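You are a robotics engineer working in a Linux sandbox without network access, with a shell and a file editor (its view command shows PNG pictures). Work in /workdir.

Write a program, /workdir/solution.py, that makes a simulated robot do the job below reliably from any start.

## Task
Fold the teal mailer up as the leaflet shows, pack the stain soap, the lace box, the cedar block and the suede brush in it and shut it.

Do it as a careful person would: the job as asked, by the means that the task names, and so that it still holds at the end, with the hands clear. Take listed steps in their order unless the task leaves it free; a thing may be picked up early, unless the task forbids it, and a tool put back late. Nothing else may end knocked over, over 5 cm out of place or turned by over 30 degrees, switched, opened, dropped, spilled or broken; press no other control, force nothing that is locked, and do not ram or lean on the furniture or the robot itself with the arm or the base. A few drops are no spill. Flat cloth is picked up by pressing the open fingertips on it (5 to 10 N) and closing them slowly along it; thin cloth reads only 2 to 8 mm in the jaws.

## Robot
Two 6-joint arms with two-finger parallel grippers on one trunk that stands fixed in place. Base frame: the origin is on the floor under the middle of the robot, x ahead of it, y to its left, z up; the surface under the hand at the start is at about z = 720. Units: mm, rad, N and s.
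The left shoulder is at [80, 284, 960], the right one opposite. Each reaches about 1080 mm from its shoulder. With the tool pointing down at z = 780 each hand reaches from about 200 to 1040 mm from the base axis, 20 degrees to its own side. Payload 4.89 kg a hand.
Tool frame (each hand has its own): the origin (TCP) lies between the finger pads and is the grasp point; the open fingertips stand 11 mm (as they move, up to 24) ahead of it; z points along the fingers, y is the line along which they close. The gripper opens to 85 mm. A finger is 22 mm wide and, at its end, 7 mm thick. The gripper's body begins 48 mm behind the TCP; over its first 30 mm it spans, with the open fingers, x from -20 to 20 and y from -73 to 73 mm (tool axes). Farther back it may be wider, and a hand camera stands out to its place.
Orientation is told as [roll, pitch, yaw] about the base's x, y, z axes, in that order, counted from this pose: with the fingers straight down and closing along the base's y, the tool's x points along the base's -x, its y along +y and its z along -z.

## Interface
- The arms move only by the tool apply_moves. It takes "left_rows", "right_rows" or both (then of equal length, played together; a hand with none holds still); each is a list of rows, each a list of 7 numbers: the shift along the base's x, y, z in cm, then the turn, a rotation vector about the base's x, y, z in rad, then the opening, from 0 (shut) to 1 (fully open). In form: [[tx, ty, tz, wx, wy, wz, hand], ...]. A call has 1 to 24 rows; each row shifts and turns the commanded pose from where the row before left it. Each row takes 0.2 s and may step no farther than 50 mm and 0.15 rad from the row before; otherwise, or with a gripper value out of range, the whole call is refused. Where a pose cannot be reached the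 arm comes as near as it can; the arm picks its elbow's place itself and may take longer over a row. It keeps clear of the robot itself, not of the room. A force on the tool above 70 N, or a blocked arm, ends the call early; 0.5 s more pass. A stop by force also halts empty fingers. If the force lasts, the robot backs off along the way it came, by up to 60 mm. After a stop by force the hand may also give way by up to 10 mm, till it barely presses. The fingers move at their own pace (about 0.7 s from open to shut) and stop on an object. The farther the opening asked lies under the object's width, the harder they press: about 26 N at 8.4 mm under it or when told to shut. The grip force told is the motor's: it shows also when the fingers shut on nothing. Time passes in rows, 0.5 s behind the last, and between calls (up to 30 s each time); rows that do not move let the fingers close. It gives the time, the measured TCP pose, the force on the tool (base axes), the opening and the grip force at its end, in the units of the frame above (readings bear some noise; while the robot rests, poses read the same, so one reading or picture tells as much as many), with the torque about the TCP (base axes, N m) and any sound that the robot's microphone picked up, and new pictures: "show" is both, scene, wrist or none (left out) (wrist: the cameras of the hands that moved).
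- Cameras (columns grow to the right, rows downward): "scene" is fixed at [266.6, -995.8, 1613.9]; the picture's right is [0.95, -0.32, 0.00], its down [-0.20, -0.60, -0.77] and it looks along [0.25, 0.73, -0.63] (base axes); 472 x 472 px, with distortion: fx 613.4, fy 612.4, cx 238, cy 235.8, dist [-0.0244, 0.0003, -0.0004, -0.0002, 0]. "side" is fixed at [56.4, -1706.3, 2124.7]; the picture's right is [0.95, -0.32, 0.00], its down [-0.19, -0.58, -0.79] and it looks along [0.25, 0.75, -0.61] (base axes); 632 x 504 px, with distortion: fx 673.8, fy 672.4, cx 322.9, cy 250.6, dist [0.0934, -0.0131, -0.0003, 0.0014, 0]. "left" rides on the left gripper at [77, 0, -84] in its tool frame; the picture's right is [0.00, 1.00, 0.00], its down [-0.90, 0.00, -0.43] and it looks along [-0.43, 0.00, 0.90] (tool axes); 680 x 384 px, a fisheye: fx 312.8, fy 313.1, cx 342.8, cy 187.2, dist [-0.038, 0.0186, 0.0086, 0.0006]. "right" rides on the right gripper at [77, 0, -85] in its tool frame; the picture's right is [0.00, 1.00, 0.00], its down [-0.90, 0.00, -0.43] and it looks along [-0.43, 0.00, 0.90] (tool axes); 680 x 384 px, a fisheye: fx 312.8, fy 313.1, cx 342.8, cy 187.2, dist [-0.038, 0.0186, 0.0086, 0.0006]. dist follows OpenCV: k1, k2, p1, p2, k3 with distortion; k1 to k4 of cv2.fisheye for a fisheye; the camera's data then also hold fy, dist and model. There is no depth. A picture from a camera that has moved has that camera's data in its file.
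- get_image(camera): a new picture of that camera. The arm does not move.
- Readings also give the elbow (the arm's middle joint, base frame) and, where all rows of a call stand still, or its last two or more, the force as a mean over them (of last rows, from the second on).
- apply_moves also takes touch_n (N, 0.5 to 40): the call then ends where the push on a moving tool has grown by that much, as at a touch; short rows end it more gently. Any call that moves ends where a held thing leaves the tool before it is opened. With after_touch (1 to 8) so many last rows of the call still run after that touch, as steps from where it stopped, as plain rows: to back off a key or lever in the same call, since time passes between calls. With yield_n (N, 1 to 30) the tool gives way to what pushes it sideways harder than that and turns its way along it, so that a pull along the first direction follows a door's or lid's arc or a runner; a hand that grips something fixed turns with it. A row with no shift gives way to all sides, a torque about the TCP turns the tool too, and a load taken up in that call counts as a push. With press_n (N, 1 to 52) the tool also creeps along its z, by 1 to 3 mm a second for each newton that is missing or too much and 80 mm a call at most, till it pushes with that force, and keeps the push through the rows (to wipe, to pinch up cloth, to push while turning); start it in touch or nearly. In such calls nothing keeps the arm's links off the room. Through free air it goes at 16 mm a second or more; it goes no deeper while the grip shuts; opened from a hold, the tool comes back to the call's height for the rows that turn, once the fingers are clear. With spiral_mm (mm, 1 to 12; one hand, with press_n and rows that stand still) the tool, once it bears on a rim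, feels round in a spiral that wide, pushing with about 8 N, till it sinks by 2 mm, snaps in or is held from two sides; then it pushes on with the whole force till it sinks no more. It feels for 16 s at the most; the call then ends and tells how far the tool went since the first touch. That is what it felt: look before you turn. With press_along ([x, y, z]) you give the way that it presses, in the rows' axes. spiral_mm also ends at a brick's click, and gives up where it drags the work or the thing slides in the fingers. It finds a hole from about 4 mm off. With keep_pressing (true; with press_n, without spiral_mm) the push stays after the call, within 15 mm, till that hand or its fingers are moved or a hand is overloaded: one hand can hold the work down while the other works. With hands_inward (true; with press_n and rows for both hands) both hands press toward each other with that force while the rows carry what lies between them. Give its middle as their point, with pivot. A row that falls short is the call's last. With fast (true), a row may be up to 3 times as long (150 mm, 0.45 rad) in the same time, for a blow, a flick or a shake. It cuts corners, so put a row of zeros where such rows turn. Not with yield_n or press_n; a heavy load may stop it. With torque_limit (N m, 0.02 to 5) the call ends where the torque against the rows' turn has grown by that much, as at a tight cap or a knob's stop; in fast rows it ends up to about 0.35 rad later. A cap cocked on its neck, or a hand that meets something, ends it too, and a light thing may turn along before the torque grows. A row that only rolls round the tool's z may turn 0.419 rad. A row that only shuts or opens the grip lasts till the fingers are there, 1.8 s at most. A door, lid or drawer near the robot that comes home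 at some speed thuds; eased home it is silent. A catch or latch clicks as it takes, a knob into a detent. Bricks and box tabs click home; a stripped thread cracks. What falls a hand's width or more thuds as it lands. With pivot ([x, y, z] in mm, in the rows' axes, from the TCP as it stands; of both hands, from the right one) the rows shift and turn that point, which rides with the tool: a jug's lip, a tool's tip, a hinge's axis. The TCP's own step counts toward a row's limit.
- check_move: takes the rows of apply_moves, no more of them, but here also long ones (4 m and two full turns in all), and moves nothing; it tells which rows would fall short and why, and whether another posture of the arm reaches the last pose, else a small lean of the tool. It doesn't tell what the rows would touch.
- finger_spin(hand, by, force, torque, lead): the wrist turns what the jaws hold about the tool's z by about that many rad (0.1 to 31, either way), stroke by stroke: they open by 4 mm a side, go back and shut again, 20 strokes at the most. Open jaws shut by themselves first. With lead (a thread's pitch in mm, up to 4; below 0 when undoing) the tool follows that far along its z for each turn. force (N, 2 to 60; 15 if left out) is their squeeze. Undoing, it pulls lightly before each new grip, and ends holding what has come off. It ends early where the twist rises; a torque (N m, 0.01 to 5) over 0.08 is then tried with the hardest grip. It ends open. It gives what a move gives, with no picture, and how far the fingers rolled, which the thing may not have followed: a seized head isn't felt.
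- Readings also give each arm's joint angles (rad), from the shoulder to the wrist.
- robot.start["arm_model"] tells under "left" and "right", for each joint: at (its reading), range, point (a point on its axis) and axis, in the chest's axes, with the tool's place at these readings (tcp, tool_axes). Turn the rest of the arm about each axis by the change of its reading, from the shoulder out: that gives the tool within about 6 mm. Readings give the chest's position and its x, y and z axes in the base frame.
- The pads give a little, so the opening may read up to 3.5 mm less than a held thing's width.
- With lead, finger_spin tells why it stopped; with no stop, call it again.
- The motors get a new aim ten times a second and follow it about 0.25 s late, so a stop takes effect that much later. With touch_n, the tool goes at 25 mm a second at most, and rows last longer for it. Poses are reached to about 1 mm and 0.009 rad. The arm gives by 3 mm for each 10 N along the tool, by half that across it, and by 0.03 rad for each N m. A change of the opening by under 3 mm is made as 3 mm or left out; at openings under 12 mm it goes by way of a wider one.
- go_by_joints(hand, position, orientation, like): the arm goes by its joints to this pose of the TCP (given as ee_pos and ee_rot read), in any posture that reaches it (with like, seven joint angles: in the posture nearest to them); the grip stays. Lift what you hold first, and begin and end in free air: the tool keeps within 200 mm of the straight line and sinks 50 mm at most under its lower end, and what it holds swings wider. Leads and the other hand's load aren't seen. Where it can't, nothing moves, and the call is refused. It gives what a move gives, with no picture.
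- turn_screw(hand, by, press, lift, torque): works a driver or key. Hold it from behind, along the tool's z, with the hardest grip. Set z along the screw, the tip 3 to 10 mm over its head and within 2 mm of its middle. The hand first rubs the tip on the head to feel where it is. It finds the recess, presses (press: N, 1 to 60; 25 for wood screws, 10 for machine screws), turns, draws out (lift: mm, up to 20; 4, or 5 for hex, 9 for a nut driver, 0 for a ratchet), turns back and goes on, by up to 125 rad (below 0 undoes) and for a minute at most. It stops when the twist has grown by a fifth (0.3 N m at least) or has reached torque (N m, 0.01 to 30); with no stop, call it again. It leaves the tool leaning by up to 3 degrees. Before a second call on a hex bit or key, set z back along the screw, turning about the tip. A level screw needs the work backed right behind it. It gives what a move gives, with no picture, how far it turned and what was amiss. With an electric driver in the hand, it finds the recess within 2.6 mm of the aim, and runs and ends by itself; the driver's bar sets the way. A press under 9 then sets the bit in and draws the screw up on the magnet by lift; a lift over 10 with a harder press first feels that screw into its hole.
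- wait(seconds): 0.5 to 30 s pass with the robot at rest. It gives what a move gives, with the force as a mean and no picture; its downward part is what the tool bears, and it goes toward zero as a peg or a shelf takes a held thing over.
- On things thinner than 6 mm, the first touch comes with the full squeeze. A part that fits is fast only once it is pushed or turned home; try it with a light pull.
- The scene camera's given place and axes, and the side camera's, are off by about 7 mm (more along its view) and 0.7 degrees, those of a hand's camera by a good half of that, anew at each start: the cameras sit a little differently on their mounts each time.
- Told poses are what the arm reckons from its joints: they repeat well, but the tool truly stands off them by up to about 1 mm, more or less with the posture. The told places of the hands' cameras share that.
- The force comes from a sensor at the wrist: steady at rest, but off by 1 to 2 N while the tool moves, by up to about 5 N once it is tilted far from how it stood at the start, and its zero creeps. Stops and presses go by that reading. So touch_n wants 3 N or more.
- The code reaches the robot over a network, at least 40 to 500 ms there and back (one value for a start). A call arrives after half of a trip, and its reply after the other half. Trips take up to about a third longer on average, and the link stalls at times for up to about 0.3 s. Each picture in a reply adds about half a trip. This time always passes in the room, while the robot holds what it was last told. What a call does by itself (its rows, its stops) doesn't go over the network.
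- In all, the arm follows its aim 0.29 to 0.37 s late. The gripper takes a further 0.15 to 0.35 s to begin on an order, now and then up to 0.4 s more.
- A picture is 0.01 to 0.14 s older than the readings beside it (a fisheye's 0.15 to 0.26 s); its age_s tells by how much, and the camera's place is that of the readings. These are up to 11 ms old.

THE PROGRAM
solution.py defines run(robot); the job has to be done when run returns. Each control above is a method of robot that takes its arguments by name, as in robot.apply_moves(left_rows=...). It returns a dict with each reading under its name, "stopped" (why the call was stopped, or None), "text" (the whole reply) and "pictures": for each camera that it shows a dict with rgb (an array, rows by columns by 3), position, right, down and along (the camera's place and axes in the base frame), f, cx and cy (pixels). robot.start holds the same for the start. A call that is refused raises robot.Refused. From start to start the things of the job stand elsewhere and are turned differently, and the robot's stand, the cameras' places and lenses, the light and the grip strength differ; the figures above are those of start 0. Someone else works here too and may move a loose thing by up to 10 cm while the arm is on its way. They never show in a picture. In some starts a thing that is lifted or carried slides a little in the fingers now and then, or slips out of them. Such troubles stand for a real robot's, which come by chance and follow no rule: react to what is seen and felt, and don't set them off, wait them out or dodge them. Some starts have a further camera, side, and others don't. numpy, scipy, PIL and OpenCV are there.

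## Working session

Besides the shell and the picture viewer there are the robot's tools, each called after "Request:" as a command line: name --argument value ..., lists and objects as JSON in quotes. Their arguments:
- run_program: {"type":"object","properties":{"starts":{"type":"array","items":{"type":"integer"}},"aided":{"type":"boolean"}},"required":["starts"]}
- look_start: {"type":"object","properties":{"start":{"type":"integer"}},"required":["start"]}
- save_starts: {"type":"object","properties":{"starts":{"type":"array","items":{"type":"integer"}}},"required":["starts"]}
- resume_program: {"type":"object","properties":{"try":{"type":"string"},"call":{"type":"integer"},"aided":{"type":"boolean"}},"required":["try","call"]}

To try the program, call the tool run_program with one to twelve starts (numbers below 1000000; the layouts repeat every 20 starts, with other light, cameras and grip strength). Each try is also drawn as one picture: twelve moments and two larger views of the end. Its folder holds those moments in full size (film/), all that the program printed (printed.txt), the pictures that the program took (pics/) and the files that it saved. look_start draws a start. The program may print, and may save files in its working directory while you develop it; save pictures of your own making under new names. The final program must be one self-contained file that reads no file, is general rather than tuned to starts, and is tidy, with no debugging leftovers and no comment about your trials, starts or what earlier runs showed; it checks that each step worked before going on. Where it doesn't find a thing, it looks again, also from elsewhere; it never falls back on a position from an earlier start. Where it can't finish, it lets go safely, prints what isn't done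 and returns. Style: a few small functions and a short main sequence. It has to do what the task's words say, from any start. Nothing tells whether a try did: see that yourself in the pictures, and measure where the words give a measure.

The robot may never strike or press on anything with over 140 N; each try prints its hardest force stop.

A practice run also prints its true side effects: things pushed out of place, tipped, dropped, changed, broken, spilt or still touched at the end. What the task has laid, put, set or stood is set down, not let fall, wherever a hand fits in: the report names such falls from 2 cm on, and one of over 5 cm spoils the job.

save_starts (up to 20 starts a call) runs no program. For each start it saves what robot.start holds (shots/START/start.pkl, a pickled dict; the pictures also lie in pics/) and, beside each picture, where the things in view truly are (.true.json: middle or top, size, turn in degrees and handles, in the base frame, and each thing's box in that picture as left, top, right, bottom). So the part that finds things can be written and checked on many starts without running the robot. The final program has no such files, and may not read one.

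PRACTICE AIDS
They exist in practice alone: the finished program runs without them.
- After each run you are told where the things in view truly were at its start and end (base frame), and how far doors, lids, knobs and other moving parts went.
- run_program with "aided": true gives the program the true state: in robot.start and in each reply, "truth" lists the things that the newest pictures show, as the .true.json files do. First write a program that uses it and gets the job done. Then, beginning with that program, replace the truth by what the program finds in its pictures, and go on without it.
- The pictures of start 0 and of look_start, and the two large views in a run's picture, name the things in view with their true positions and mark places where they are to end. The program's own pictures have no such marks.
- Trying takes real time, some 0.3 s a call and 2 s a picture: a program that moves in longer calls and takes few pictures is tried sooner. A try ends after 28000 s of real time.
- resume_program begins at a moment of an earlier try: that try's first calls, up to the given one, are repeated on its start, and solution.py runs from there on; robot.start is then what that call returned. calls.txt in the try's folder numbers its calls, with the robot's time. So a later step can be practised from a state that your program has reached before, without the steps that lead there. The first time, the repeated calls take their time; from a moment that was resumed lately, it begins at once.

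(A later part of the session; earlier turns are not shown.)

Request:
run_program --starts '[121,123,124,132,135,137,138,139]' --aided true

```text
start 121: the program ran to its end; ended at 1339 s after 810 calls; force stops 0; side effects: cedar block was let fall 5 cm into its place; picture: runs/061_start121/film.png
truly, at the start (base frame, mm): teal mailer middle [377.0, -123.0, 721.0], turned -70.0 degrees; stain soap middle [516.0, 216.0, 738.0], turned 37.0 degrees; teal mailer inside top [381.0, -122.0, 723.0], turned -70.0 degrees; lace box middle [468.0, 272.0, 737.0], turned 31.0 degrees; cedar block middle [432.0, 338.0, 737.0], turned 37.0 degrees; suede brush middle [384.0, 394.0, 737.0], turned 31.0 degrees; teal mailer tuck flap middle [626.0, -32.0, 721.0], turned to -0.0 degrees (shut 90.0, open 0.0); goods board middle [450.0, 305.0, 724.0], turned 34.0 degrees; teal mailer lid middle [546.0, -61.0, 721.0], turned to -0.0 degrees (shut 90.0, open 0.0); leaflet middle [809.0, -153.0, 853.0], turned -92.0 degrees; teal mailer right lid wing middle [585.0, -162.0, 721.0], turned to 0.0 degrees (shut 90.0, open 0.0); teal mailer left lid wing middle [510.0, 41.0, 721.0], turned to 0.0 degrees (shut 90.0, open 0.0); teal mailer back wall middle [463.0, -92.0, 721.0], turned to -0.0 degrees (shut 90.0, open 0.0); teal mailer right back ear middle [504.0, -207.0, 721.0], turned to 0.0 degrees (shut 90.0, open 0.0); teal mailer left back ear middle [419.0, 22.0, 721.0], turned to 0.0 degrees (shut 90.0, open 0.0); teal mailer right outer wall middle [422.0, -243.0, 721.0], turned to 0.0 degrees (shut 90.0, open 0.0)
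truly, at the end (base frame, mm): 
truly, parts that move: teal mailer tuck flap turns from 90 (shut) to 0 (open) degrees: -0 at the start, -0 to 112.3 on the way, 52.1 at the end; teal mailer lid turns from 90 (shut) to 0 (open) degrees: -0 at the start, -36.1 to 16 on the way, -17.9 at the end; teal mailer right lid wing turns from 90 (shut) to 0 (open) degrees: 0 at the start, 0 to 168.3 on the way, 94.6 at the end; teal mailer left lid wing turns from 90 (shut) to 0 (open) degrees: 0 at the start, 0 to 168.6 on the way, 95 at the end; teal mailer back wall turns from 90 (shut) to 0 (open) degrees: -0 at the start, -0 to 137.4 on the way, 89.9 at the end; teal mailer right back ear turns from 90 (shut) to 0 (open) degrees: 0 at the start, -4.4 to 158.7 on the way, 89.5 at the end; teal mailer left back ear turns from 90 (shut) to 0 (open) degrees: 0 at the start, -4.4 to 161 on the way, 89.5 at the end; teal mailer right outer wall turns from 90 (shut) to 0 (open) degrees: 0 at the start, 0 to 90.5 on the way, 89.5 at the end
pack: the stain soap slipped out of the fingers
pack: the lace box slipped out of the fingers
pack: the cedar block slipped out of the fingers
pack: the suede brush slipped out of the fingers
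pack: the suede brush is not where it was
Stopped: the suede brush cannot be packed. Not done: pack the suede brush, shut the lid.

start 123: the program ran to its end; ended at 1488 s after 886 calls; force stops 0; side effects: none; picture: runs/061_start123/film.png
truly, at the start (base frame, mm): teal mailer middle [408.0, -33.0, 721.0], turned -117.0 degrees; stain soap middle [382.0, 301.0, 738.0], turned -2.0 degrees; teal mailer inside top [411.0, -35.0, 723.0], turned -117.0 degrees; lace box middle [381.0, 375.0, 737.0], turned -8.0 degrees; cedar block middle [396.0, 448.0, 737.0], turned -2.0 degrees; suede brush middle [395.0, 522.0, 737.0], turned -8.0 degrees; teal mailer left back ear middle [543.0, 34.0, 721.0], turned to 0.0 degrees (shut 90.0, open 0.0); teal mailer left lid wing middle [618.0, -20.0, 721.0], turned to 0.0 degrees (shut 90.0, open 0.0); teal mailer back wall middle [488.0, -75.0, 721.0], turned to -0.0 degrees (shut 90.0, open 0.0); leaflet middle [793.0, -45.0, 853.0], turned -91.0 degrees; teal mailer left outer wall middle [467.0, 80.0, 721.0], turned to 0.0 degrees (shut 90.0, open 0.0); teal mailer lid middle [567.0, -116.0, 721.0], turned to 0.0 degrees (shut 90.0, open 0.0); goods board middle [388.0, 412.0, 724.0], turned -5.0 degrees; teal mailer left wall top middle [481.0, 109.0, 721.0], turned to 0.0 degrees (shut 90.0, open 0.0); teal mailer left inner wall middle [496.0, 137.0, 721.0], turned to 0.0 degrees (shut 90.0, open 0.0); teal mailer tuck flap middle [643.0, -155.0, 721.0], turned to -0.0 degrees (shut 90.0, open 0.0)
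truly, at the end (base frame, mm): teal mailer middle [501.0, -83.0, 721.0], turned -91.0 degrees; stain soap middle [532.0, -120.0, 732.0], turned 86.0 degrees; teal mailer inside top [505.0, -83.0, 723.0], turned -91.0 degrees; lace box middle [474.0, -120.0, 731.0], turned -94.0 degrees; cedar block middle [484.0, -43.0, 731.0], turned -101.0 degrees; suede brush middle [546.0, -43.0, 737.0], turned -92.0 degrees; teal mailer lid middle [501.0, -83.0, 777.0], turned to 91.0 degrees (shut 90.0, open 0.0); teal mailer front wall middle [439.0, -81.0, 750.0], turned to 89.2 degrees (shut 90.0, open 0.0); teal mailer tuck flap middle [442.0, -81.0, 749.0], turned to 88.5 degrees (shut 90.0, open 0.0); teal mailer left wall top middle [503.0, 13.0, 779.0], turned to 90.8 degrees (shut 90.0, open 0.0); teal mailer right wall top middle [498.0, -178.0, 780.0], turned to 89.2 degrees (shut 90.0, open 0.0); teal mailer right lid wing middle [498.0, -168.0, 756.0], turned to 95.4 degrees (shut 90.0, open 0.0); teal mailer left lid wing middle [503.0, 3.0, 756.0], turned to 93.4 degrees (shut 90.0, open 0.0); teal mailer left front ear middle [469.0, 13.0, 750.0], turned to 89.5 degrees (shut 90.0, open 0.0); teal mailer right front ear middle [464.0, -177.0, 750.0], turned to 89.5 degrees (shut 90.0, open 0.0); teal mailer left inner wall middle [503.0, 9.0, 751.0], turned to 88.5 degrees (shut 90.0, open 0.0)
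truly, parts that move: teal mailer left back ear turns from 90 (shut) to 0 (open) degrees: 0 at the start, -5.6 to 157.3 on the way, 89.5 at the end; teal mailer left lid wing turns from 90 (shut) to 0 (open) degrees: 0 at the start, -1.4 to 165.8 on the way, 93.4 at the end; teal mailer back wall turns from 90 (shut) to 0 (open) degrees: -0 at the start, -0 to 138.2 on the way, 91.3 at the end; teal mailer left outer wall turns from 90 (shut) to 0 (open) degrees: 0 at the start, 0 to 90.4 on the way, 89.5 at the end; teal mailer lid turns from 90 (shut) to 0 (open) degrees: 0 at the start, -35.9 to 91.2 on the way, 91 at the end; teal mailer left wall top turns from 90 (shut) to 0 (open) degrees: 0 at the start, -0.4 to 92.5 on the way, 90.8 at the end; teal mailer left inner wall turns from 90 (shut) to 0 (open) degrees: 0 at the start, 0 to 127.6 on the way, 88.5 at the end; teal mailer tuck flap turns from 90 (shut) to 0 (open) degrees: -0 at the start, -0 to 112.8 on the way, 88.5 at the end
pack: the stain soap slipped out of the fingers
pack: the lace box slipped out of the fingers
pack: the cedar block slipped out of the fingers
pack: the suede brush slipped out of the fingers
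The mailer is folded, packed and shut.

start 124: the program ran to its end; ended at 1260 s after 759 calls; force stops 0; side effects: none; picture: runs/061_start124/film.png
truly, at the start (base frame, mm): teal mailer middle [430.0, -71.0, 721.0], turned -84.0 degrees; stain soap middle [700.0, 313.0, 738.0], turned 115.0 degrees; teal mailer inside top [434.0, -71.0, 723.0], turned -84.0 degrees; lace box middle [635.0, 278.0, 737.0], turned 109.0 degrees; cedar block middle [563.0, 258.0, 737.0], turned 115.0 degrees; suede brush middle [498.0, 222.0, 737.0], turned 109.0 degrees; teal mailer lid middle [609.0, -52.0, 721.0], turned to 0.0 degrees (shut 90.0, open 0.0); teal mailer tuck flap middle [693.0, -43.0, 721.0], turned to -0.0 degrees (shut 90.0, open 0.0); teal mailer right lid wing middle [622.0, -160.0, 721.0], turned to 0.0 degrees (shut 90.0, open 0.0); teal mailer back wall middle [520.0, -61.0, 721.0], turned to -0.0 degrees (shut 90.0, open 0.0); teal mailer right back ear middle [532.0, -183.0, 721.0], turned to 0.0 degrees (shut 90.0, open 0.0); teal mailer left lid wing middle [598.0, 56.0, 721.0], turned to 0.0 degrees (shut 90.0, open 0.0); goods board middle [599.0, 268.0, 724.0], turned 112.0 degrees; teal mailer left back ear middle [506.0, 60.0, 721.0], turned to 0.0 degrees (shut 90.0, open 0.0); teal mailer right outer wall middle [444.0, -198.0, 721.0], turned to 0.0 degrees (shut 90.0, open 0.0); leaflet middle [910.0, 47.0, 853.0], turned -98.0 degrees
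truly, at the end (base frame, mm): teal mailer middle [558.0, -147.0, 721.0], turned -90.0 degrees; stain soap middle [588.0, -185.0, 732.0], turned -81.0 degrees; teal mailer inside top [562.0, -147.0, 723.0], turned -90.0 degrees; lace box middle [530.0, -187.0, 731.0], turned 90.0 degrees; cedar block middle [578.0, -112.0, 731.0], turned -87.0 degrees; suede brush middle [581.0, -102.0, 748.0], turned 94.0 degrees; teal mailer lid middle [558.0, -147.0, 777.0], turned to 91.0 degrees (shut 90.0, open 0.0); teal mailer front wall middle [496.0, -147.0, 750.0], turned to 89.2 degrees (shut 90.0, open 0.0); teal mailer tuck flap middle [499.0, -147.0, 749.0], turned to 88.6 degrees (shut 90.0, open 0.0); teal mailer right wall top middle [557.0, -242.0, 780.0], turned to 87.7 degrees (shut 90.0, open 0.0); teal mailer left wall top middle [559.0, -52.0, 779.0], turned to 91.4 degrees (shut 90.0, open 0.0); teal mailer right lid wing middle [557.0, -232.0, 756.0], turned to 95.8 degrees (shut 90.0, open 0.0); teal mailer left lid wing middle [558.0, -61.0, 756.0], turned to 93.0 degrees (shut 90.0, open 0.0); teal mailer right front ear middle [523.0, -242.0, 750.0], turned to 89.5 degrees (shut 90.0, open 0.0); teal mailer left front ear middle [524.0, -52.0, 750.0], turned to 89.5 degrees (shut 90.0, open 0.0); teal mailer right inner wall middle [557.0, -239.0, 751.0], turned to 91.6 degrees (shut 90.0, open 0.0)
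truly, parts that move: teal mailer lid turns from 90 (shut) to 0 (open) degrees: 0 at the start, -39.6 to 91.1 on the way, 91 at the end; teal mailer tuck flap turns from 90 (shut) to 0 (open) degrees: -0 at the start, -0 to 114.3 on the way, 88.6 at the end; teal mailer right lid wing turns from 90 (shut) to 0 (open) degrees: 0 at the start, 0 to 168.8 on the way, 95.8 at the end; teal mailer back wall turns from 90 (shut) to 0 (open) degrees: -0 at the start, -0 to 138 on the way, 91.3 at the end; teal mailer right back ear turns from 90 (shut) to 0 (open) degrees: 0 at the start, -5.2 to 158.7 on the way, 89.6 at the end; teal mailer left lid wing turns from 90 (shut) to 0 (open) degrees: 0 at the start, 0 to 167.1 on the way, 93 at the end; teal mailer left back ear turns from 90 (shut) to 0 (open) degrees: 0 at the start, -5.2 to 156.3 on the way, 89.5 at the end; teal mailer right outer wall turns from 90 (shut) to 0 (open) degrees: 0 at the start, 0 to 90.5 on the way, 89.5 at the end
pack: the stain soap slipped out of the fingers
pack: the lace box slipped out of the fingers
pack: the cedar block slipped out of the fingers
pack: the suede brush slipped out of the fingers
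The mailer is folded, packed and shut.

start 132: the program ran to its end; ended at 1592 s after 1004 calls; force stops 0; side effects: cedar block was dropped, not set down; cedar block was let fall 7 cm into its place; picture: runs/061_start132/film.png
truly, at the start (base frame, mm): teal mailer middle [397.0, -54.0, 721.0], turned -118.0 degrees; stain soap middle [408.0, 275.0, 738.0], turned -77.0 degrees; teal mailer inside top [401.0, -56.0, 723.0], turned -118.0 degrees; lace box middle [479.0, 297.0, 737.0], turned -83.0 degrees; cedar block middle [553.0, 302.0, 737.0], turned -77.0 degrees; suede brush middle [624.0, 323.0, 737.0], turned -83.0 degrees; goods board middle [516.0, 299.0, 724.0], turned -80.0 degrees; teal mailer left lid wing middle [608.0, -42.0, 721.0], turned to 0.0 degrees (shut 90.0, open 0.0); teal mailer left back ear middle [533.0, 13.0, 721.0], turned to 0.0 degrees (shut 90.0, open 0.0); teal mailer lid middle [556.0, -137.0, 721.0], turned to -0.0 degrees (shut 90.0, open 0.0); teal mailer back wall middle [478.0, -96.0, 721.0], turned to -0.0 degrees (shut 90.0, open 0.0); leaflet middle [806.0, -69.0, 853.0], turned -88.0 degrees; teal mailer tuck flap middle [632.0, -177.0, 721.0], turned to -0.0 degrees (shut 90.0, open 0.0); teal mailer left outer wall middle [456.0, 59.0, 721.0], turned to 0.0 degrees (shut 90.0, open 0.0); teal mailer left wall top middle [471.0, 87.0, 721.0], turned to 0.0 degrees (shut 90.0, open 0.0); teal mailer right lid wing middle [507.0, -234.0, 721.0], turned to 0.0 degrees (shut 90.0, open 0.0)
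truly, at the end (base frame, mm): teal mailer middle [509.0, -90.0, 721.0], turned -92.0 degrees; stain soap middle [536.0, -129.0, 732.0], turned 87.0 degrees; teal mailer inside top [513.0, -90.0, 723.0], turned -92.0 degrees; lace box middle [486.0, -126.0, 731.0], turned -101.0 degrees; cedar block middle [487.0, -49.0, 731.0], turned 87.0 degrees; suede brush middle [555.0, -52.0, 731.0], turned -92.0 degrees; teal mailer lid middle [509.0, -90.0, 777.0], turned to 90.9 degrees (shut 90.0, open 0.0); teal mailer front wall middle [447.0, -87.0, 750.0], turned to 89.1 degrees (shut 90.0, open 0.0); teal mailer tuck flap middle [450.0, -87.0, 749.0], turned to 88.6 degrees (shut 90.0, open 0.0); teal mailer right wall top middle [505.0, -185.0, 780.0], turned to 89.9 degrees (shut 90.0, open 0.0); teal mailer left wall top middle [513.0, 5.0, 779.0], turned to 92.2 degrees (shut 90.0, open 0.0); teal mailer right lid wing middle [505.0, -175.0, 756.0], turned to 94.5 degrees (shut 90.0, open 0.0); teal mailer left lid wing middle [512.0, -5.0, 756.0], turned to 94.3 degrees (shut 90.0, open 0.0); teal mailer right front ear middle [470.0, -183.0, 750.0], turned to 89.5 degrees (shut 90.0, open 0.0); teal mailer left front ear middle [478.0, 7.0, 750.0], turned to 89.5 degrees (shut 90.0, open 0.0); teal mailer right inner wall middle [505.0, -181.0, 751.0], turned to 89.4 degrees (shut 90.0, open 0.0)
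truly, parts that move: teal mailer left lid wing turns from 90 (shut) to 0 (open) degrees: 0 at the start, -0.9 to 167.2 on the way, 94.3 at the end; teal mailer left back ear turns from 90 (shut) to 0 (open) degrees: 0 at the start, -4.6 to 155.8 on the way, 89.5 at the end; teal mailer lid turns from 90 (shut) to 0 (open) degrees: -0 at the start, -35.7 to 91.1 on the way, 90.9 at the end; teal mailer back wall turns from 90 (shut) to 0 (open) degrees: -0 at the start, -0 to 137.6 on the way, 91.3 at the end; teal mailer tuck flap turns from 90 (shut) to 0 (open) degrees: -0 at the start, -0 to 113 on the way, 88.6 at the end; teal mailer left outer wall turns from 90 (shut) to 0 (open) degrees: 0 at the start, 0 to 90.4 on the way, 89.5 at the end; teal mailer left wall top turns from 90 (shut) to 0 (open) degrees: 0 at the start, -0.4 to 93.9 on the way, 92.2 at the end; teal mailer right lid wing turns from 90 (shut) to 0 (open) degrees: 0 at the start, 0 to 168.4 on the way, 94.5 at the end
front_wall: the panel slipped off the fingers
pack: the stain soap slipped out of the fingers
pack: the lace box slipped out of the fingers
pack: the cedar block slipped out of the fingers
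pack: the suede brush slipped out of the fingers
The mailer is folded, packed and shut.

start 135: the program ran to its end; ended at 1629 s after 840 calls; force stops 1, the hardest at 70 N; side effects: cedar block was dropped, not set down; cedar block was let fall 5 cm into its place; picture: runs/061_start135/film.png
truly, at the start (base frame, mm): teal mailer middle [406.0, -113.0, 721.0], turned 147.0 degrees; stain soap middle [584.0, 260.0, 738.0], turned 122.0 degrees; teal mailer inside top [403.0, -117.0, 723.0], turned 147.0 degrees; lace box middle [523.0, 217.0, 737.0], turned 116.0 degrees; cedar block middle [454.0, 188.0, 737.0], turned 122.0 degrees; suede brush middle [394.0, 145.0, 737.0], turned 116.0 degrees; goods board middle [489.0, 203.0, 724.0], turned 119.0 degrees; leaflet middle [804.0, -110.0, 853.0], turned -89.0 degrees; teal mailer left inner wall middle [566.0, -218.0, 721.0], turned to 0.0 degrees (shut 90.0, open 0.0); teal mailer left wall top middle [539.0, -201.0, 721.0], turned to 0.0 degrees (shut 90.0, open 0.0); teal mailer left front ear middle [557.0, -106.0, 721.0], turned to -0.0 degrees (shut 90.0, open 0.0); teal mailer left outer wall middle [512.0, -183.0, 721.0], turned to 0.0 degrees (shut 90.0, open 0.0); teal mailer left back ear middle [459.0, -255.0, 721.0], turned to 0.0 degrees (shut 90.0, open 0.0); teal mailer front wall middle [455.0, -38.0, 721.0], turned to 0.0 degrees (shut 90.0, open 0.0); teal mailer back wall middle [356.0, -189.0, 721.0], turned to -0.0 degrees (shut 90.0, open 0.0); teal mailer right front ear middle [352.0, 28.0, 721.0], turned to -0.0 degrees (shut 90.0, open 0.0)
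truly, at the end (base frame, mm): teal mailer middle [491.0, -232.0, 721.0], turned -89.0 degrees; stain soap middle [520.0, -273.0, 732.0], turned -78.0 degrees; teal mailer inside top [495.0, -232.0, 723.0], turned -89.0 degrees; lace box middle [466.0, -271.0, 731.0], turned -89.0 degrees; suede brush middle [448.0, -186.0, 737.0], turned 91.0 degrees; teal mailer lid middle [492.0, -232.0, 777.0], turned to 91.5 degrees (shut 90.0, open 0.0); teal mailer front wall middle [429.0, -233.0, 750.0], turned to 89.4 degrees (shut 90.0, open 0.0); teal mailer tuck flap middle [433.0, -233.0, 749.0], turned to 88.0 degrees (shut 90.0, open 0.0); teal mailer left wall top middle [489.0, -137.0, 780.0], turned to 88.5 degrees (shut 90.0, open 0.0); teal mailer right wall top middle [493.0, -327.0, 780.0], turned to 86.9 degrees (shut 90.0, open 0.0); teal mailer right lid wing middle [493.0, -317.0, 756.0], turned to 96.1 degrees (shut 90.0, open 0.0); teal mailer left lid wing middle [490.0, -146.0, 756.0], turned to 91.3 degrees (shut 90.0, open 0.0); teal mailer left front ear middle [455.0, -138.0, 750.0], turned to 89.5 degrees (shut 90.0, open 0.0); teal mailer left inner wall middle [489.0, -141.0, 751.0], turned to 90.8 degrees (shut 90.0, open 0.0); teal mailer right inner wall middle [493.0, -324.0, 751.0], turned to 92.4 degrees (shut 90.0, open 0.0); teal mailer back wall middle [552.0, -231.0, 751.0], turned to 90.7 degrees (shut 90.0, open 0.0)
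truly, parts that move: teal mailer left inner wall turns from 90 (shut) to 0 (open) degrees: 0 at the start, 0 to 130 on the way, 90.8 at the end; teal mailer left wall top turns from 90 (shut) to 0 (open) degrees: 0 at the start, -0.4 to 90.7 on the way, 88.5 at the end; teal mailer left front ear turns from 90 (shut) to 0 (open) degrees: -0 at the start, -1.8 to 161.2 on the way, 89.5 at the end; teal mailer left outer wall turns from 90 (shut) to 0 (open) degrees: 0 at the start, 0 to 90.4 on the way, 89.5 at the end; teal mailer left back ear turns from 90 (shut) to 0 (open) degrees: 0 at the start, -4.7 to 155.3 on the way, 89.5 at the end; teal mailer front wall turns from 90 (shut) to 0 (open) degrees: 0 at the start, 0 to 135.2 on the way, 89.4 at the end; teal mailer back wall turns from 90 (shut) to 0 (open) degrees: -0 at the start, -0 to 137.7 on the way, 90.7 at the end; teal mailer right front ear turns from 90 (shut) to 0 (open) degrees: -0 at the start, -1.8 to 161.8 on the way, 89.5 at the end
pack: the stain soap slipped out of the fingers
pack: the lace box slipped out of the fingers
pack: the cedar block slipped out of the fingers
pack: the suede brush slipped out of the fingers
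The mailer is folded, packed and shut.

start 137: the program ran to its end; ended at 1565 s after 962 calls; force stops 0; side effects: none; picture: runs/061_start137/film.png
truly, at the start (base frame, mm): teal mailer middle [501.0, -99.0, 721.0], turned -118.0 degrees; stain soap middle [448.0, 331.0, 738.0], turned -100.0 degrees; teal mailer inside top [504.0, -101.0, 723.0], turned -118.0 degrees; lace box middle [521.0, 322.0, 737.0], turned -106.0 degrees; cedar block middle [592.0, 298.0, 737.0], turned -100.0 degrees; suede brush middle [666.0, 289.0, 737.0], turned -106.0 degrees; teal mailer left outer wall middle [562.0, 13.0, 721.0], turned to 0.0 degrees (shut 90.0, open 0.0); teal mailer left back ear middle [638.0, -34.0, 721.0], turned to 0.0 degrees (shut 90.0, open 0.0); teal mailer left wall top middle [577.0, 42.0, 721.0], turned to 0.0 degrees (shut 90.0, open 0.0); teal mailer back wall middle [581.0, -142.0, 721.0], turned to -0.0 degrees (shut 90.0, open 0.0); teal mailer left inner wall middle [592.0, 70.0, 721.0], turned to 0.0 degrees (shut 90.0, open 0.0); teal mailer left front ear middle [481.0, 51.0, 721.0], turned to -0.0 degrees (shut 90.0, open 0.0); teal mailer front wall middle [422.0, -56.0, 721.0], turned to 0.0 degrees (shut 90.0, open 0.0); teal mailer left lid wing middle [712.0, -90.0, 721.0], turned to 0.0 degrees (shut 90.0, open 0.0); teal mailer lid middle [659.0, -184.0, 721.0], turned to -0.0 degrees (shut 90.0, open 0.0); teal mailer right outer wall middle [440.0, -211.0, 721.0], turned to 0.0 degrees (shut 90.0, open 0.0)
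truly, at the end (base frame, mm): teal mailer middle [560.0, -98.0, 721.0], turned -93.0 degrees; stain soap middle [586.0, -139.0, 732.0], turned -94.0 degrees; teal mailer inside top [564.0, -99.0, 723.0], turned -93.0 degrees; lace box middle [533.0, -133.0, 731.0], turned 91.0 degrees; cedar block middle [539.0, -61.0, 731.0], turned 90.0 degrees; suede brush middle [517.0, 28.0, 757.0], turned -93.0 degrees; teal mailer left lid wing middle [626.0, -17.0, 844.0], turned to 94.5 degrees (shut 90.0, open 0.0); teal mailer tuck flap middle [645.0, -103.0, 914.0], turned to 54.4 degrees (shut 90.0, open 0.0); teal mailer left wall top middle [566.0, -3.0, 780.0], turned to 89.0 degrees (shut 90.0, open 0.0); teal mailer left front ear middle [531.0, -2.0, 749.0], turned to 89.5 degrees (shut 90.0, open 0.0); teal mailer lid middle [641.0, -103.0, 836.0], turned to -18.6 degrees (shut 90.0, open 0.0); teal mailer left outer wall middle [566.0, 0.0, 751.0], turned to 89.5 degrees (shut 90.0, open 0.0); teal mailer left inner wall middle [565.0, -7.0, 751.0], turned to 90.3 degrees (shut 90.0, open 0.0); teal mailer left back ear middle [600.0, -5.0, 749.0], turned to 89.5 degrees (shut 90.0, open 0.0); teal mailer front wall middle [499.0, -95.0, 750.0], turned to 89.6 degrees (shut 90.0, open 0.0); teal mailer right lid wing middle [617.0, -187.0, 844.0], turned to 94.1 degrees (shut 90.0, open 0.0)
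truly, parts that move: teal mailer left outer wall turns from 90 (shut) to 0 (open) degrees: 0 at the start, 0 to 90.4 on the way, 89.5 at the end; teal mailer left back ear turns from 90 (shut) to 0 (open) degrees: 0 at the start, -5.5 to 157.1 on the way, 89.5 at the end; teal mailer left wall top turns from 90 (shut) to 0 (open) degrees: 0 at the start, -0.4 to 93.8 on the way, 89 at the end; teal mailer back wall turns from 90 (shut) to 0 (open) degrees: -0 at the start, -0 to 138.1 on the way, 90 at the end; teal mailer left inner wall turns from 90 (shut) to 0 (open) degrees: 0 at the start, 0 to 128 on the way, 90.3 at the end; teal mailer left front ear turns from 90 (shut) to 0 (open) degrees: -0 at the start, -0 to 158.7 on the way, 89.5 at the end; teal mailer front wall turns from 90 (shut) to 0 (open) degrees: 0 at the start, 0 to 133.3 on the way, 89.6 at the end; teal mailer left lid wing turns from 90 (shut) to 0 (open) degrees: 0 at the start, 0 to 167.6 on the way, 94.5 at the end
pack: the stain soap slipped out of the fingers
pack: the lace box slipped out of the fingers
pack: the cedar block slipped out of the fingers
pack: the suede brush slipped out of the fingers
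Stopped: the suede brush cannot be packed. Not done: pack the suede brush, shut the lid.

start 138: the program ran to its end; ended at 1593 s after 898 calls; force stops 0; side effects: suede brush was dropped, not set down; suede brush was let fall 8 cm into its place; picture: runs/061_start138/film.png
truly, at the start (base frame, mm): teal mailer middle [341.0, -113.0, 721.0], turned -116.0 degrees; stain soap middle [384.0, 308.0, 738.0], turned -60.0 degrees; teal mailer inside top [345.0, -115.0, 723.0], turned -116.0 degrees; lace box middle [446.0, 349.0, 737.0], turned -66.0 degrees; cedar block middle [516.0, 376.0, 737.0], turned -60.0 degrees; suede brush middle [578.0, 416.0, 737.0], turned -66.0 degrees; goods board middle [481.0, 362.0, 724.0], turned -63.0 degrees; teal mailer left back ear middle [476.0, -43.0, 721.0], turned to 0.0 degrees (shut 90.0, open 0.0); teal mailer left lid wing middle [552.0, -96.0, 721.0], turned to 0.0 degrees (shut 90.0, open 0.0); leaflet middle [789.0, -66.0, 853.0], turned -90.0 degrees; teal mailer left inner wall middle [427.0, 59.0, 721.0], turned to 0.0 degrees (shut 90.0, open 0.0); teal mailer left wall top middle [412.0, 30.0, 721.0], turned to 0.0 degrees (shut 90.0, open 0.0); teal mailer left outer wall middle [398.0, 1.0, 721.0], turned to 0.0 degrees (shut 90.0, open 0.0); teal mailer lid middle [502.0, -193.0, 721.0], turned to 0.0 degrees (shut 90.0, open 0.0); teal mailer back wall middle [423.0, -153.0, 721.0], turned to -0.0 degrees (shut 90.0, open 0.0); teal mailer left front ear middle [316.0, 36.0, 721.0], turned to -0.0 degrees (shut 90.0, open 0.0)
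truly, at the end (base frame, mm): 
truly, parts that move: teal mailer left back ear turns from 90 (shut) to 0 (open) degrees: 0 at the start, -5 to 153.8 on the way, 89.5 at the end; teal mailer left lid wing turns from 90 (shut) to 0 (open) degrees: 0 at the start, 0 to 166 on the way, 93.6 at the end; teal mailer left inner wall turns from 90 (shut) to 0 (open) degrees: 0 at the start, 0 to 127.5 on the way, 90.5 at the end; teal mailer left wall top turns from 90 (shut) to 0 (open) degrees: 0 at the start, -0.4 to 90.9 on the way, 88.7 at the end; teal mailer left outer wall turns from 90 (shut) to 0 (open) degrees: 0 at the start, 0 to 90.4 on the way, 89.5 at the end; teal mailer lid turns from 90 (shut) to 0 (open) degrees: 0 at the start, -37 to 13.5 on the way, -19.2 at the end; teal mailer back wall turns from 90 (shut) to 0 (open) degrees: -0 at the start, -0 to 137.9 on the way, 90.2 at the end; teal mailer left front ear turns from 90 (shut) to 0 (open) degrees: -0 at the start, -0 to 162.2 on the way, 89.5 at the end
pack: the stain soap slipped out of the fingers
pack: the lace box slipped out of the fingers
pack: the cedar block slipped out of the fingers
pack: the suede brush slipped out of the fingers
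pack: the suede brush does not lie still
pack: the suede brush does not lie still
pack: the suede brush does not lie still
pack: the suede brush does not lie still
pack: the suede brush does not lie still
pack: the suede brush does not lie still
pack: the suede brush does not lie still
pack: the suede brush does not lie still
pack: the suede brush does not lie still
Stopped: the suede brush cannot be packed. Not done: pack the suede brush, shut the lid.

start 139: the program ran to its end; ended at 1564 s after 877 calls; force stops 0; side effects: none; picture: runs/061_start139/film.png
truly, at the start (base frame, mm): teal mailer middle [438.0, -106.0, 721.0], turned -129.0 degrees; stain soap middle [539.0, 186.0, 738.0], turned -15.0 degrees; teal mailer inside top [441.0, -108.0, 723.0], turned -129.0 degrees; lace box middle [554.0, 259.0, 737.0], turned -21.0 degrees; cedar block middle [584.0, 327.0, 737.0], turned -15.0 degrees; suede brush middle [599.0, 400.0, 737.0], turned -21.0 degrees; goods board middle [569.0, 293.0, 724.0], turned -18.0 degrees; teal mailer left back ear middle [584.0, -66.0, 721.0], turned to 0.0 degrees (shut 90.0, open 0.0); teal mailer back wall middle [509.0, -162.0, 721.0], turned to -0.0 degrees (shut 90.0, open 0.0); teal mailer left outer wall middle [518.0, -6.0, 721.0], turned to 0.0 degrees (shut 90.0, open 0.0); teal mailer left lid wing middle [647.0, -134.0, 721.0], turned to 0.0 degrees (shut 90.0, open 0.0); teal mailer left wall top middle [538.0, 19.0, 721.0], turned to 0.0 degrees (shut 90.0, open 0.0); teal mailer lid middle [579.0, -217.0, 721.0], turned to 0.0 degrees (shut 90.0, open 0.0); teal mailer left inner wall middle [558.0, 44.0, 721.0], turned to 0.0 degrees (shut 90.0, open 0.0); teal mailer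 left front ear middle [445.0, 46.0, 721.0], turned to -0.0 degrees (shut 90.0, open 0.0); leaflet middle [819.0, -4.0, 853.0], turned -84.0 degrees
truly, at the end (base frame, mm): teal mailer middle [522.0, -187.0, 721.0], turned -92.0 degrees; stain soap middle [557.0, -227.0, 732.0], turned 85.0 degrees; teal mailer inside top [526.0, -187.0, 723.0], turned -92.0 degrees; lace box middle [494.0, -230.0, 731.0], turned 86.0 degrees; cedar block middle [503.0, -148.0, 731.0], turned -99.0 degrees; suede brush middle [567.0, -142.0, 737.0], turned -92.0 degrees; teal mailer lid middle [522.0, -187.0, 777.0], turned to 91.0 degrees (shut 90.0, open 0.0); teal mailer front wall middle [460.0, -185.0, 750.0], turned to 89.2 degrees (shut 90.0, open 0.0); teal mailer tuck flap middle [463.0, -185.0, 749.0], turned to 88.6 degrees (shut 90.0, open 0.0); teal mailer right wall top middle [518.0, -282.0, 780.0], turned to 89.9 degrees (shut 90.0, open 0.0); teal mailer left wall top middle [525.0, -92.0, 779.0], turned to 92.3 degrees (shut 90.0, open 0.0); teal mailer right lid wing middle [519.0, -272.0, 756.0], turned to 95.1 degrees (shut 90.0, open 0.0); teal mailer left lid wing middle [524.0, -102.0, 756.0], turned to 95.4 degrees (shut 90.0, open 0.0); teal mailer right front ear middle [484.0, -281.0, 750.0], turned to 89.5 degrees (shut 90.0, open 0.0); teal mailer left front ear middle [490.0, -91.0, 750.0], turned to 89.5 degrees (shut 90.0, open 0.0); teal mailer right inner wall middle [519.0, -278.0, 751.0], turned to 89.4 degrees (shut 90.0, open 0.0)
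truly, parts that move: teal mailer left back ear turns from 90 (shut) to 0 (open) degrees: 0 at the start, -3.8 to 157.5 on the way, 89.5 at the end; teal mailer back wall turns from 90 (shut) to 0 (open) degrees: -0 at the start, -0 to 137.1 on the way, 91.3 at the end; teal mailer left outer wall turns from 90 (shut) to 0 (open) degrees: 0 at the start, 0 to 90.4 on the way, 89.5 at the end; teal mailer left lid wing turns from 90 (shut) to 0 (open) degrees: 0 at the start, 0 to 167.6 on the way, 95.4 at the end; teal mailer left wall top turns from 90 (shut) to 0 (open) degrees: 0 at the start, -0.4 to 93.9 on the way, 92.3 at the end; teal mailer lid turns from 90 (shut) to 0 (open) degrees: 0 at the start, -36.2 to 91.2 on the way, 91 at the end; teal mailer left inner wall turns from 90 (shut) to 0 (open) degrees: 0 at the start, 0 to 128.7 on the way, 87 at the end; teal mailer left front ear turns from 90 (shut) to 0 (open) degrees: -0 at the start, -1.9 to 158.7 on the way, 89.5 at the end
pack: the stain soap slipped out of the fingers
pack: the lace box slipped out of the fingers
pack: the cedar block slipped out of the fingers
pack: the suede brush slipped out of the fingers
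The mailer is folded, packed and shut.
```

```bash
cd /workdir && for s in 121 137 138; do G='suede|DROP|wiped|on top|shoved|FAILED' W=170 ./lg 061 $s | awk '/DROP suede/{f=1} f||/^==/' | head -48; done
```

```text
== 061_start121
DROP suede brush row 4
 FAILED the suede brush slipped out of the fingers t=832 |l [-41 23 55] F[-1 0 0] g33 |r [330 -123 260] F[0 -1 0] g85 
 suede#41 h=0 NOT SEEN [449.0, -48.0, 761.0]
 suede#42 h=0 NOT SEEN [449.0, -48.0, 761.0]
 suede#43 h=0 sc 48 at [-126 -46] -6 err [8.9 8.4] 38 z761
 wiped t=868 |l [-93 -32 72] F[-1 0 0] g20 |r [103 -26 57] F[1 -4 33] g38 
 wiped t=878 |l [-113 -30 70] F[0 0 0] g20 |r [103 -26 58] F[1 -4 34] g38 
 suede#45 h=0 NOT SEEN [451.0, -40.0, 758.0]
 suede#46 h=0 NOT SEEN [451.0, -40.0, 758.0]
 suede#47 h=0 sc 48 at [-130 -48] 6 err [6.3 5.4] 31 z758
 on top t=914 |l [-131 -43 61] F[-1 1 -1] g0 |r [103 -27 57] F[0 -7 37] g38 
 shoved t=919 |l [-219 -88 2] F[5 2 8] g0 |r [103 -27 57] F[0 -6 38] g38 
 suede#49 h=0 NOT SEEN [462.0, -41.0, 757.0]
 suede#50 h=0 NOT SEEN [462.0, -41.0, 757.0]
 suede#51 h=0 sc 59 at [-129 -38] 36 err [5.1 4.8] 36 z757
 wiped t=957 |l [-93 -33 69] F[-1 0 -1] g20 |r [103 -26 57] F[1 -4 37] g38 
 wiped t=966 |l [-126 -32 65] F[-1 0 0] g20 |r [105 -26 57] F[8 -3 40] g38 
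 suede#53 h=0 NOT SEEN [462.0, -44.0, 757.0]
 suede#54 h=0 NOT SEEN [462.0, -44.0, 757.0]
 suede#55 h=0 sc 58 at [-128 -38] 36 err [4.4 3.7] 35 z757
 on top t=1001 |l [-128 -35 63] F[0 1 0] g0 |r [103 -26 57] F[1 -4 37] g38 
 shoved t=1006 |l [-203 -73 8] F[0 0 -1] g0 |r [103 -26 57] F[1 -4 37] g38 
 suede#57 h=0 NOT SEEN [461.0, -47.0, 757.0]
 suede#58 h=0 NOT SEEN [461.0, -47.0, 757.0]
 suede#59 h=0 sc 56 at [-129 -38] 29 err [4.6 6.2] 29 z757
 wiped t=1042 |l [-93 -31 70] F[-1 0 -1] g20 |r [103 -26 57] F[1 -4 37] g38 
 wiped t=1051 |l [-125 -32 64] F[-1 0 -1] g20 |r [104 -26 58] F[3 -4 39] g38 
 suede#61 h=0 NOT SEEN [460.0, -52.0, 757.0]
 suede#62 h=0 NOT SEEN [460.0, -52.0, 757.0]
 suede#63 h=0 sc 56 at [-127 -39] 35 err [3.9 5 ] 35 z757
 on top t=1085 |l [-128 -35 63] F[-2 0 -1] g0 |r [103 -26 57] F[1 -4 39] g38 
 shoved t=1090 |l [-205 -73 7] F[0 0 -1] g0 |r [103 -26 57] F[1 -4 39] g38 
 suede#65 h=0 NOT SEEN [459.0, -54.0, 758.0]
 suede#66 h=0 NOT SEEN [459.0, -54.0, 758.0]
 suede#67 h=0 sc 54 at [-126 -40] 41 err [3.4 5.6] 40 z758
 wiped t=1128 |l [-94 -33 73] F[-1 0 -1] g20 |r [103 -26 58] F[0 -4 39] g38 
 wiped t=1138 |l [-126 -32 64] F[0 0 -1] g20 |r [104 -26 58] F[2 -5 42] g38 
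 suede#69 h=0 NOT SEEN [460.0, -58.0, 758.0]
 suede#70 h=0 NOT SEEN [460.0, -58.0, 758.0]
 suede#71 h=0 sc 52 at [-123 -41] 46 err [3.4 4.7] 46 z758
 on top t=1174 |l [-124 -36 70] F[1 1 1] g0 |r [103 -26 58] F[-2 -5 39] g38 
 shoved t=1178 |l [-203 -65 47] F[0 0 -1] g0 |r [103 -26 58] F[-2 -5 40] g38 
 suede#73 h=0 NOT SEEN [451.0, -11.0, 728.0]
 suede#74 h=0 NOT SEEN [451.0, -11.0, 728.0]
 suede#75 h=0 sc 12 at [-164 -47] 10 err [2.9 -2.4] -2 z728
 wiped t=1220 |l [-164 -33 48] F[0 0 -1] g20 |r [103 -27 58] F[-1 -4 34] g38 
 wiped t=1232 |l [-14 -33 53] F[-1 0 -1] g20 |r [103 -27 58] F[-1 -3 34] g38 
== 061_start137
DROP suede brush row 5
 FAILED the suede brush slipped out of the fingers t=1074 |l [-40 22 55] F[0 -1 0] g33 |r [344 -152 260] F[0 1 0] g85 
 suede#67 h=0 NOT SEEN [509.0, 38.0, 761.0]
 suede#68 h=0 NOT SEEN [509.0, 38.0, 761.0]
 suede#69 h=0 sc 50 at [-127 -54] -1 err [7.3 9.3] 35 z761
 wiped t=1108 |l [-92 -32 73] F[0 0 0] g20 |r [103 -26 58] F[1 -1 35] g38 
 wiped t=1117 |l [-124 -32 64] F[-1 1 0] g20 |r [104 -26 59] F[9 -2 35] g38 
 suede#71 h=0 NOT SEEN [522.0, 41.0, 757.0]
 suede#72 h=0 NOT SEEN [522.0, 41.0, 757.0]
 suede#73 h=0 sc 60 at [-130 -43] 38 err [5.1 6.2] 37 z757
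 on top t=1150 |l [-130 -39 56] F[0 0 0] g0 |r [103 -26 59] F[2 -2 36] g38 
 shoved t=1154 |l [-205 -75 7] F[0 1 0] g0 |r [103 -26 59] F[2 -1 37] g38 
 suede#75 h=0 NOT SEEN [519.0, 35.0, 758.0]
 suede#76 h=0 NOT SEEN [519.0, 35.0, 758.0]
 suede#77 h=0 sc 54 at [-125 -47] 46 err [3.6 6.7] 46 z758
 wiped t=1190 |l [-94 -32 73] F[0 0 0] g20 |r [103 -26 59] F[1 -3 38] g38 
 wiped t=1199 |l [-124 -32 64] F[-1 0 0] g20 |r [103 -25 58] F[4 1 37] g39 
 suede#79 h=0 NOT SEEN [520.0, 39.0, 757.0]
 suede#80 h=0 NOT SEEN [520.0, 39.0, 757.0]
 suede#81 h=0 sc 58 at [-130 -45] 38 err [5.4 5.8] 37 z757
 on top t=1232 |l [-131 -44 55] F[0 1 0] g0 |r [102 -27 59] F[0 -2 35] g38 
 shoved t=1237 |l [-203 -79 8] F[0 1 0] g0 |r [102 -27 59] F[1 -1 35] g38 
 suede#83 h=0 NOT SEEN [519.0, 35.0, 757.0]
 suede#84 h=0 NOT SEEN [519.0, 35.0, 757.0]
 suede#85 h=0 sc 55 at [-128 -48] 38 err [3.6 6.7] 37 z757
 wiped t=1274 |l [-93 -33 71] F[0 0 0] g20 |r [103 -26 58] F[2 -1 36] g38 
 wiped t=1284 |l [-125 -31 64] F[-1 1 1] g20 |r [104 -26 59] F[6 -1 37] g38 
 suede#87 h=0 NOT SEEN [520.0, 39.0, 756.0]
 suede#88 h=0 NOT SEEN [520.0, 39.0, 756.0]
 suede#89 h=0 sc 62 at [-133 -45] 31 err [5.7 5.4] 29 z756
 on top t=1318 |l [-134 -44 54] F[0 0 0] g0 |r [103 -27 58] F[2 -1 37] g37 
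 shoved t=1322 |l [-207 -82 5] F[0 1 0] g0 |r [103 -27 58] F[3 -1 38] g37 
 suede#91 h=0 NOT SEEN [518.0, 36.0, 756.0]
 suede#92 h=0 NOT SEEN [518.0, 36.0, 756.0]
 suede#93 h=0 sc 61 at [-131 -48] 31 err [4.6 5.7] 31 z756
 wiped t=1359 |l [-92 -33 67] F[0 0 0] g20 |r [103 -26 58] F[2 -1 35] g38 
 wiped t=1369 |l [-127 -33 64] F[-1 0 0] g20 |r [104 -26 58] F[9 -1 35] g38 
 suede#95 h=0 NOT SEEN [518.0, 34.0, 757.0]
 suede#96 h=0 NOT SEEN [518.0, 34.0, 757.0]
 suede#97 h=0 sc 59 at [-128 -47] 37 err [5.4 4.7] 37 z757
 on top t=1402 |l [-128 -44 58] F[0 1 0] g0 |r [103 -26 59] F[3 -2 37] g38 
 shoved t=1407 |l [-204 -82 7] F[0 1 0] g0 |r [103 -26 59] F[3 -1 37] g38 
 suede#99 h=0 NOT SEEN [516.0, 29.0, 758.0]
 suede#100 h=0 NOT SEEN [516.0, 29.0, 758.0]
 suede#101 h=0 sc 54 at [-127 -49] 40 err [4.8 6.5] 40 z758
 wiped t=1447 |l [-93 -34 72] F[0 0 0] g20 |r [102 -26 59] F[2 -1 38] g38 
 wiped t=1456 |l [-125 -31 65] F[-1 0 0] g20 |r [103 -26 59] F[2 -2 38] g38 
== 061_start138
DROP suede brush row 5
 FAILED the suede brush slipped out of the fingers t=1051 |l [-40 23 55] F[1 1 -1] g33 |r [328 -112 260] F[0 1 -1] g85 
 suede#49 h=0 NOT SEEN None
 suede#50 h=0 NOT SEEN None
 suede#51 h=0 sc 4 at [-185 -34] -1
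 wiped t=1091 |l [-166 -31 47] F[0 0 0] g20 |r [103 -27 58] F[-2 -3 34] g38 
 wiped t=1106 |l [-15 -30 52] F[0 0 -1] g20 |r [103 -27 58] F[-1 -2 34] g38 
 suede#53 h=0 NOT SEEN None
 suede#54 h=0 NOT SEEN None
 suede#55 h=0 sc 4 at [-185 -35] -1
 on top t=1150 |l [-186 -36 18] F[1 1 0] g0 |r [103 -26 58] F[0 -2 37] g38 
 shoved t=1154 |l [-229 -70 18] F[2 3 7] g0 |r [103 -26 58] F[0 -2 37] g38 
 suede#57 h=0 NOT SEEN None
 suede#58 h=0 NOT SEEN None
 suede#59 h=0 sc 3 at [-223 -66] -1
 suede#60 h=133 sc 12 at [-223 -65] -1
 suede#61 h=53 sc 18 at [-180 -53] 29
 suede#62 h=28 sc 23 at [-224 -65] -1
 suede#63 h=28 sc 23 at [-183 -53] 29
 suede#64 h=28 sc 24 at [-225 -66] -1
 FAILED the suede brush does not lie still t=1202 |l [-183 -53 49] F[0 1 -1] g52 |r [328 -113 260] F[-1 1 0] g85 
 suede#66 h=0 NOT SEEN None
 suede#67 h=0 NOT SEEN None
 suede#68 h=0 sc 8 at [-224 -66] -1
 suede#69 h=133 sc 13 at [-224 -65] -1
 suede#70 h=53 sc 19 at [-225 -65] -1
 suede#71 h=28 sc 24 at [-183 -52] 29
 suede#72 h=28 sc 24 at [-225 -65] -1
 suede#73 h=28 sc 25 at [-182 -52] 29
 FAILED the suede brush does not lie still t=1250 |l [-226 -66 49] F[0 0 -1] g52 |r [327 -113 260] F[0 1 -1] g85 
 suede#75 h=0 NOT SEEN None
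 suede#76 h=0 NOT SEEN None
 suede#77 h=0 sc 5 at [-224 -65] -1
 suede#78 h=133 sc 13 at [-223 -65] -1
 suede#79 h=53 sc 17 at [-224 -64] -1
 suede#80 h=28 sc 24 at [-183 -51] 29
 suede#81 h=28 sc 24 at [-226 -65] -1
 suede#82 h=28 sc 23 at [-183 -52] 29
 FAILED the suede brush does not lie still t=1296 |l [-226 -66 48] F[0 0 -1] g52 |r [327 -113 260] F[0 1 -1] g85 
 suede#84 h=0 NOT SEEN None
 suede#85 h=0 NOT SEEN None
 suede#86 h=0 sc 3 at [-223 -66] -4
 suede#87 h=133 sc 2 at [-224 -65] -1
 suede#88 h=53 sc 19 at [-180 -53] 29
 suede#89 h=28 sc 24 at [-225 -65] 2
 suede#90 h=28 sc 22 at [-182 -52] 26
 suede#91 h=28 sc 24 at [-225 -65] 2
```

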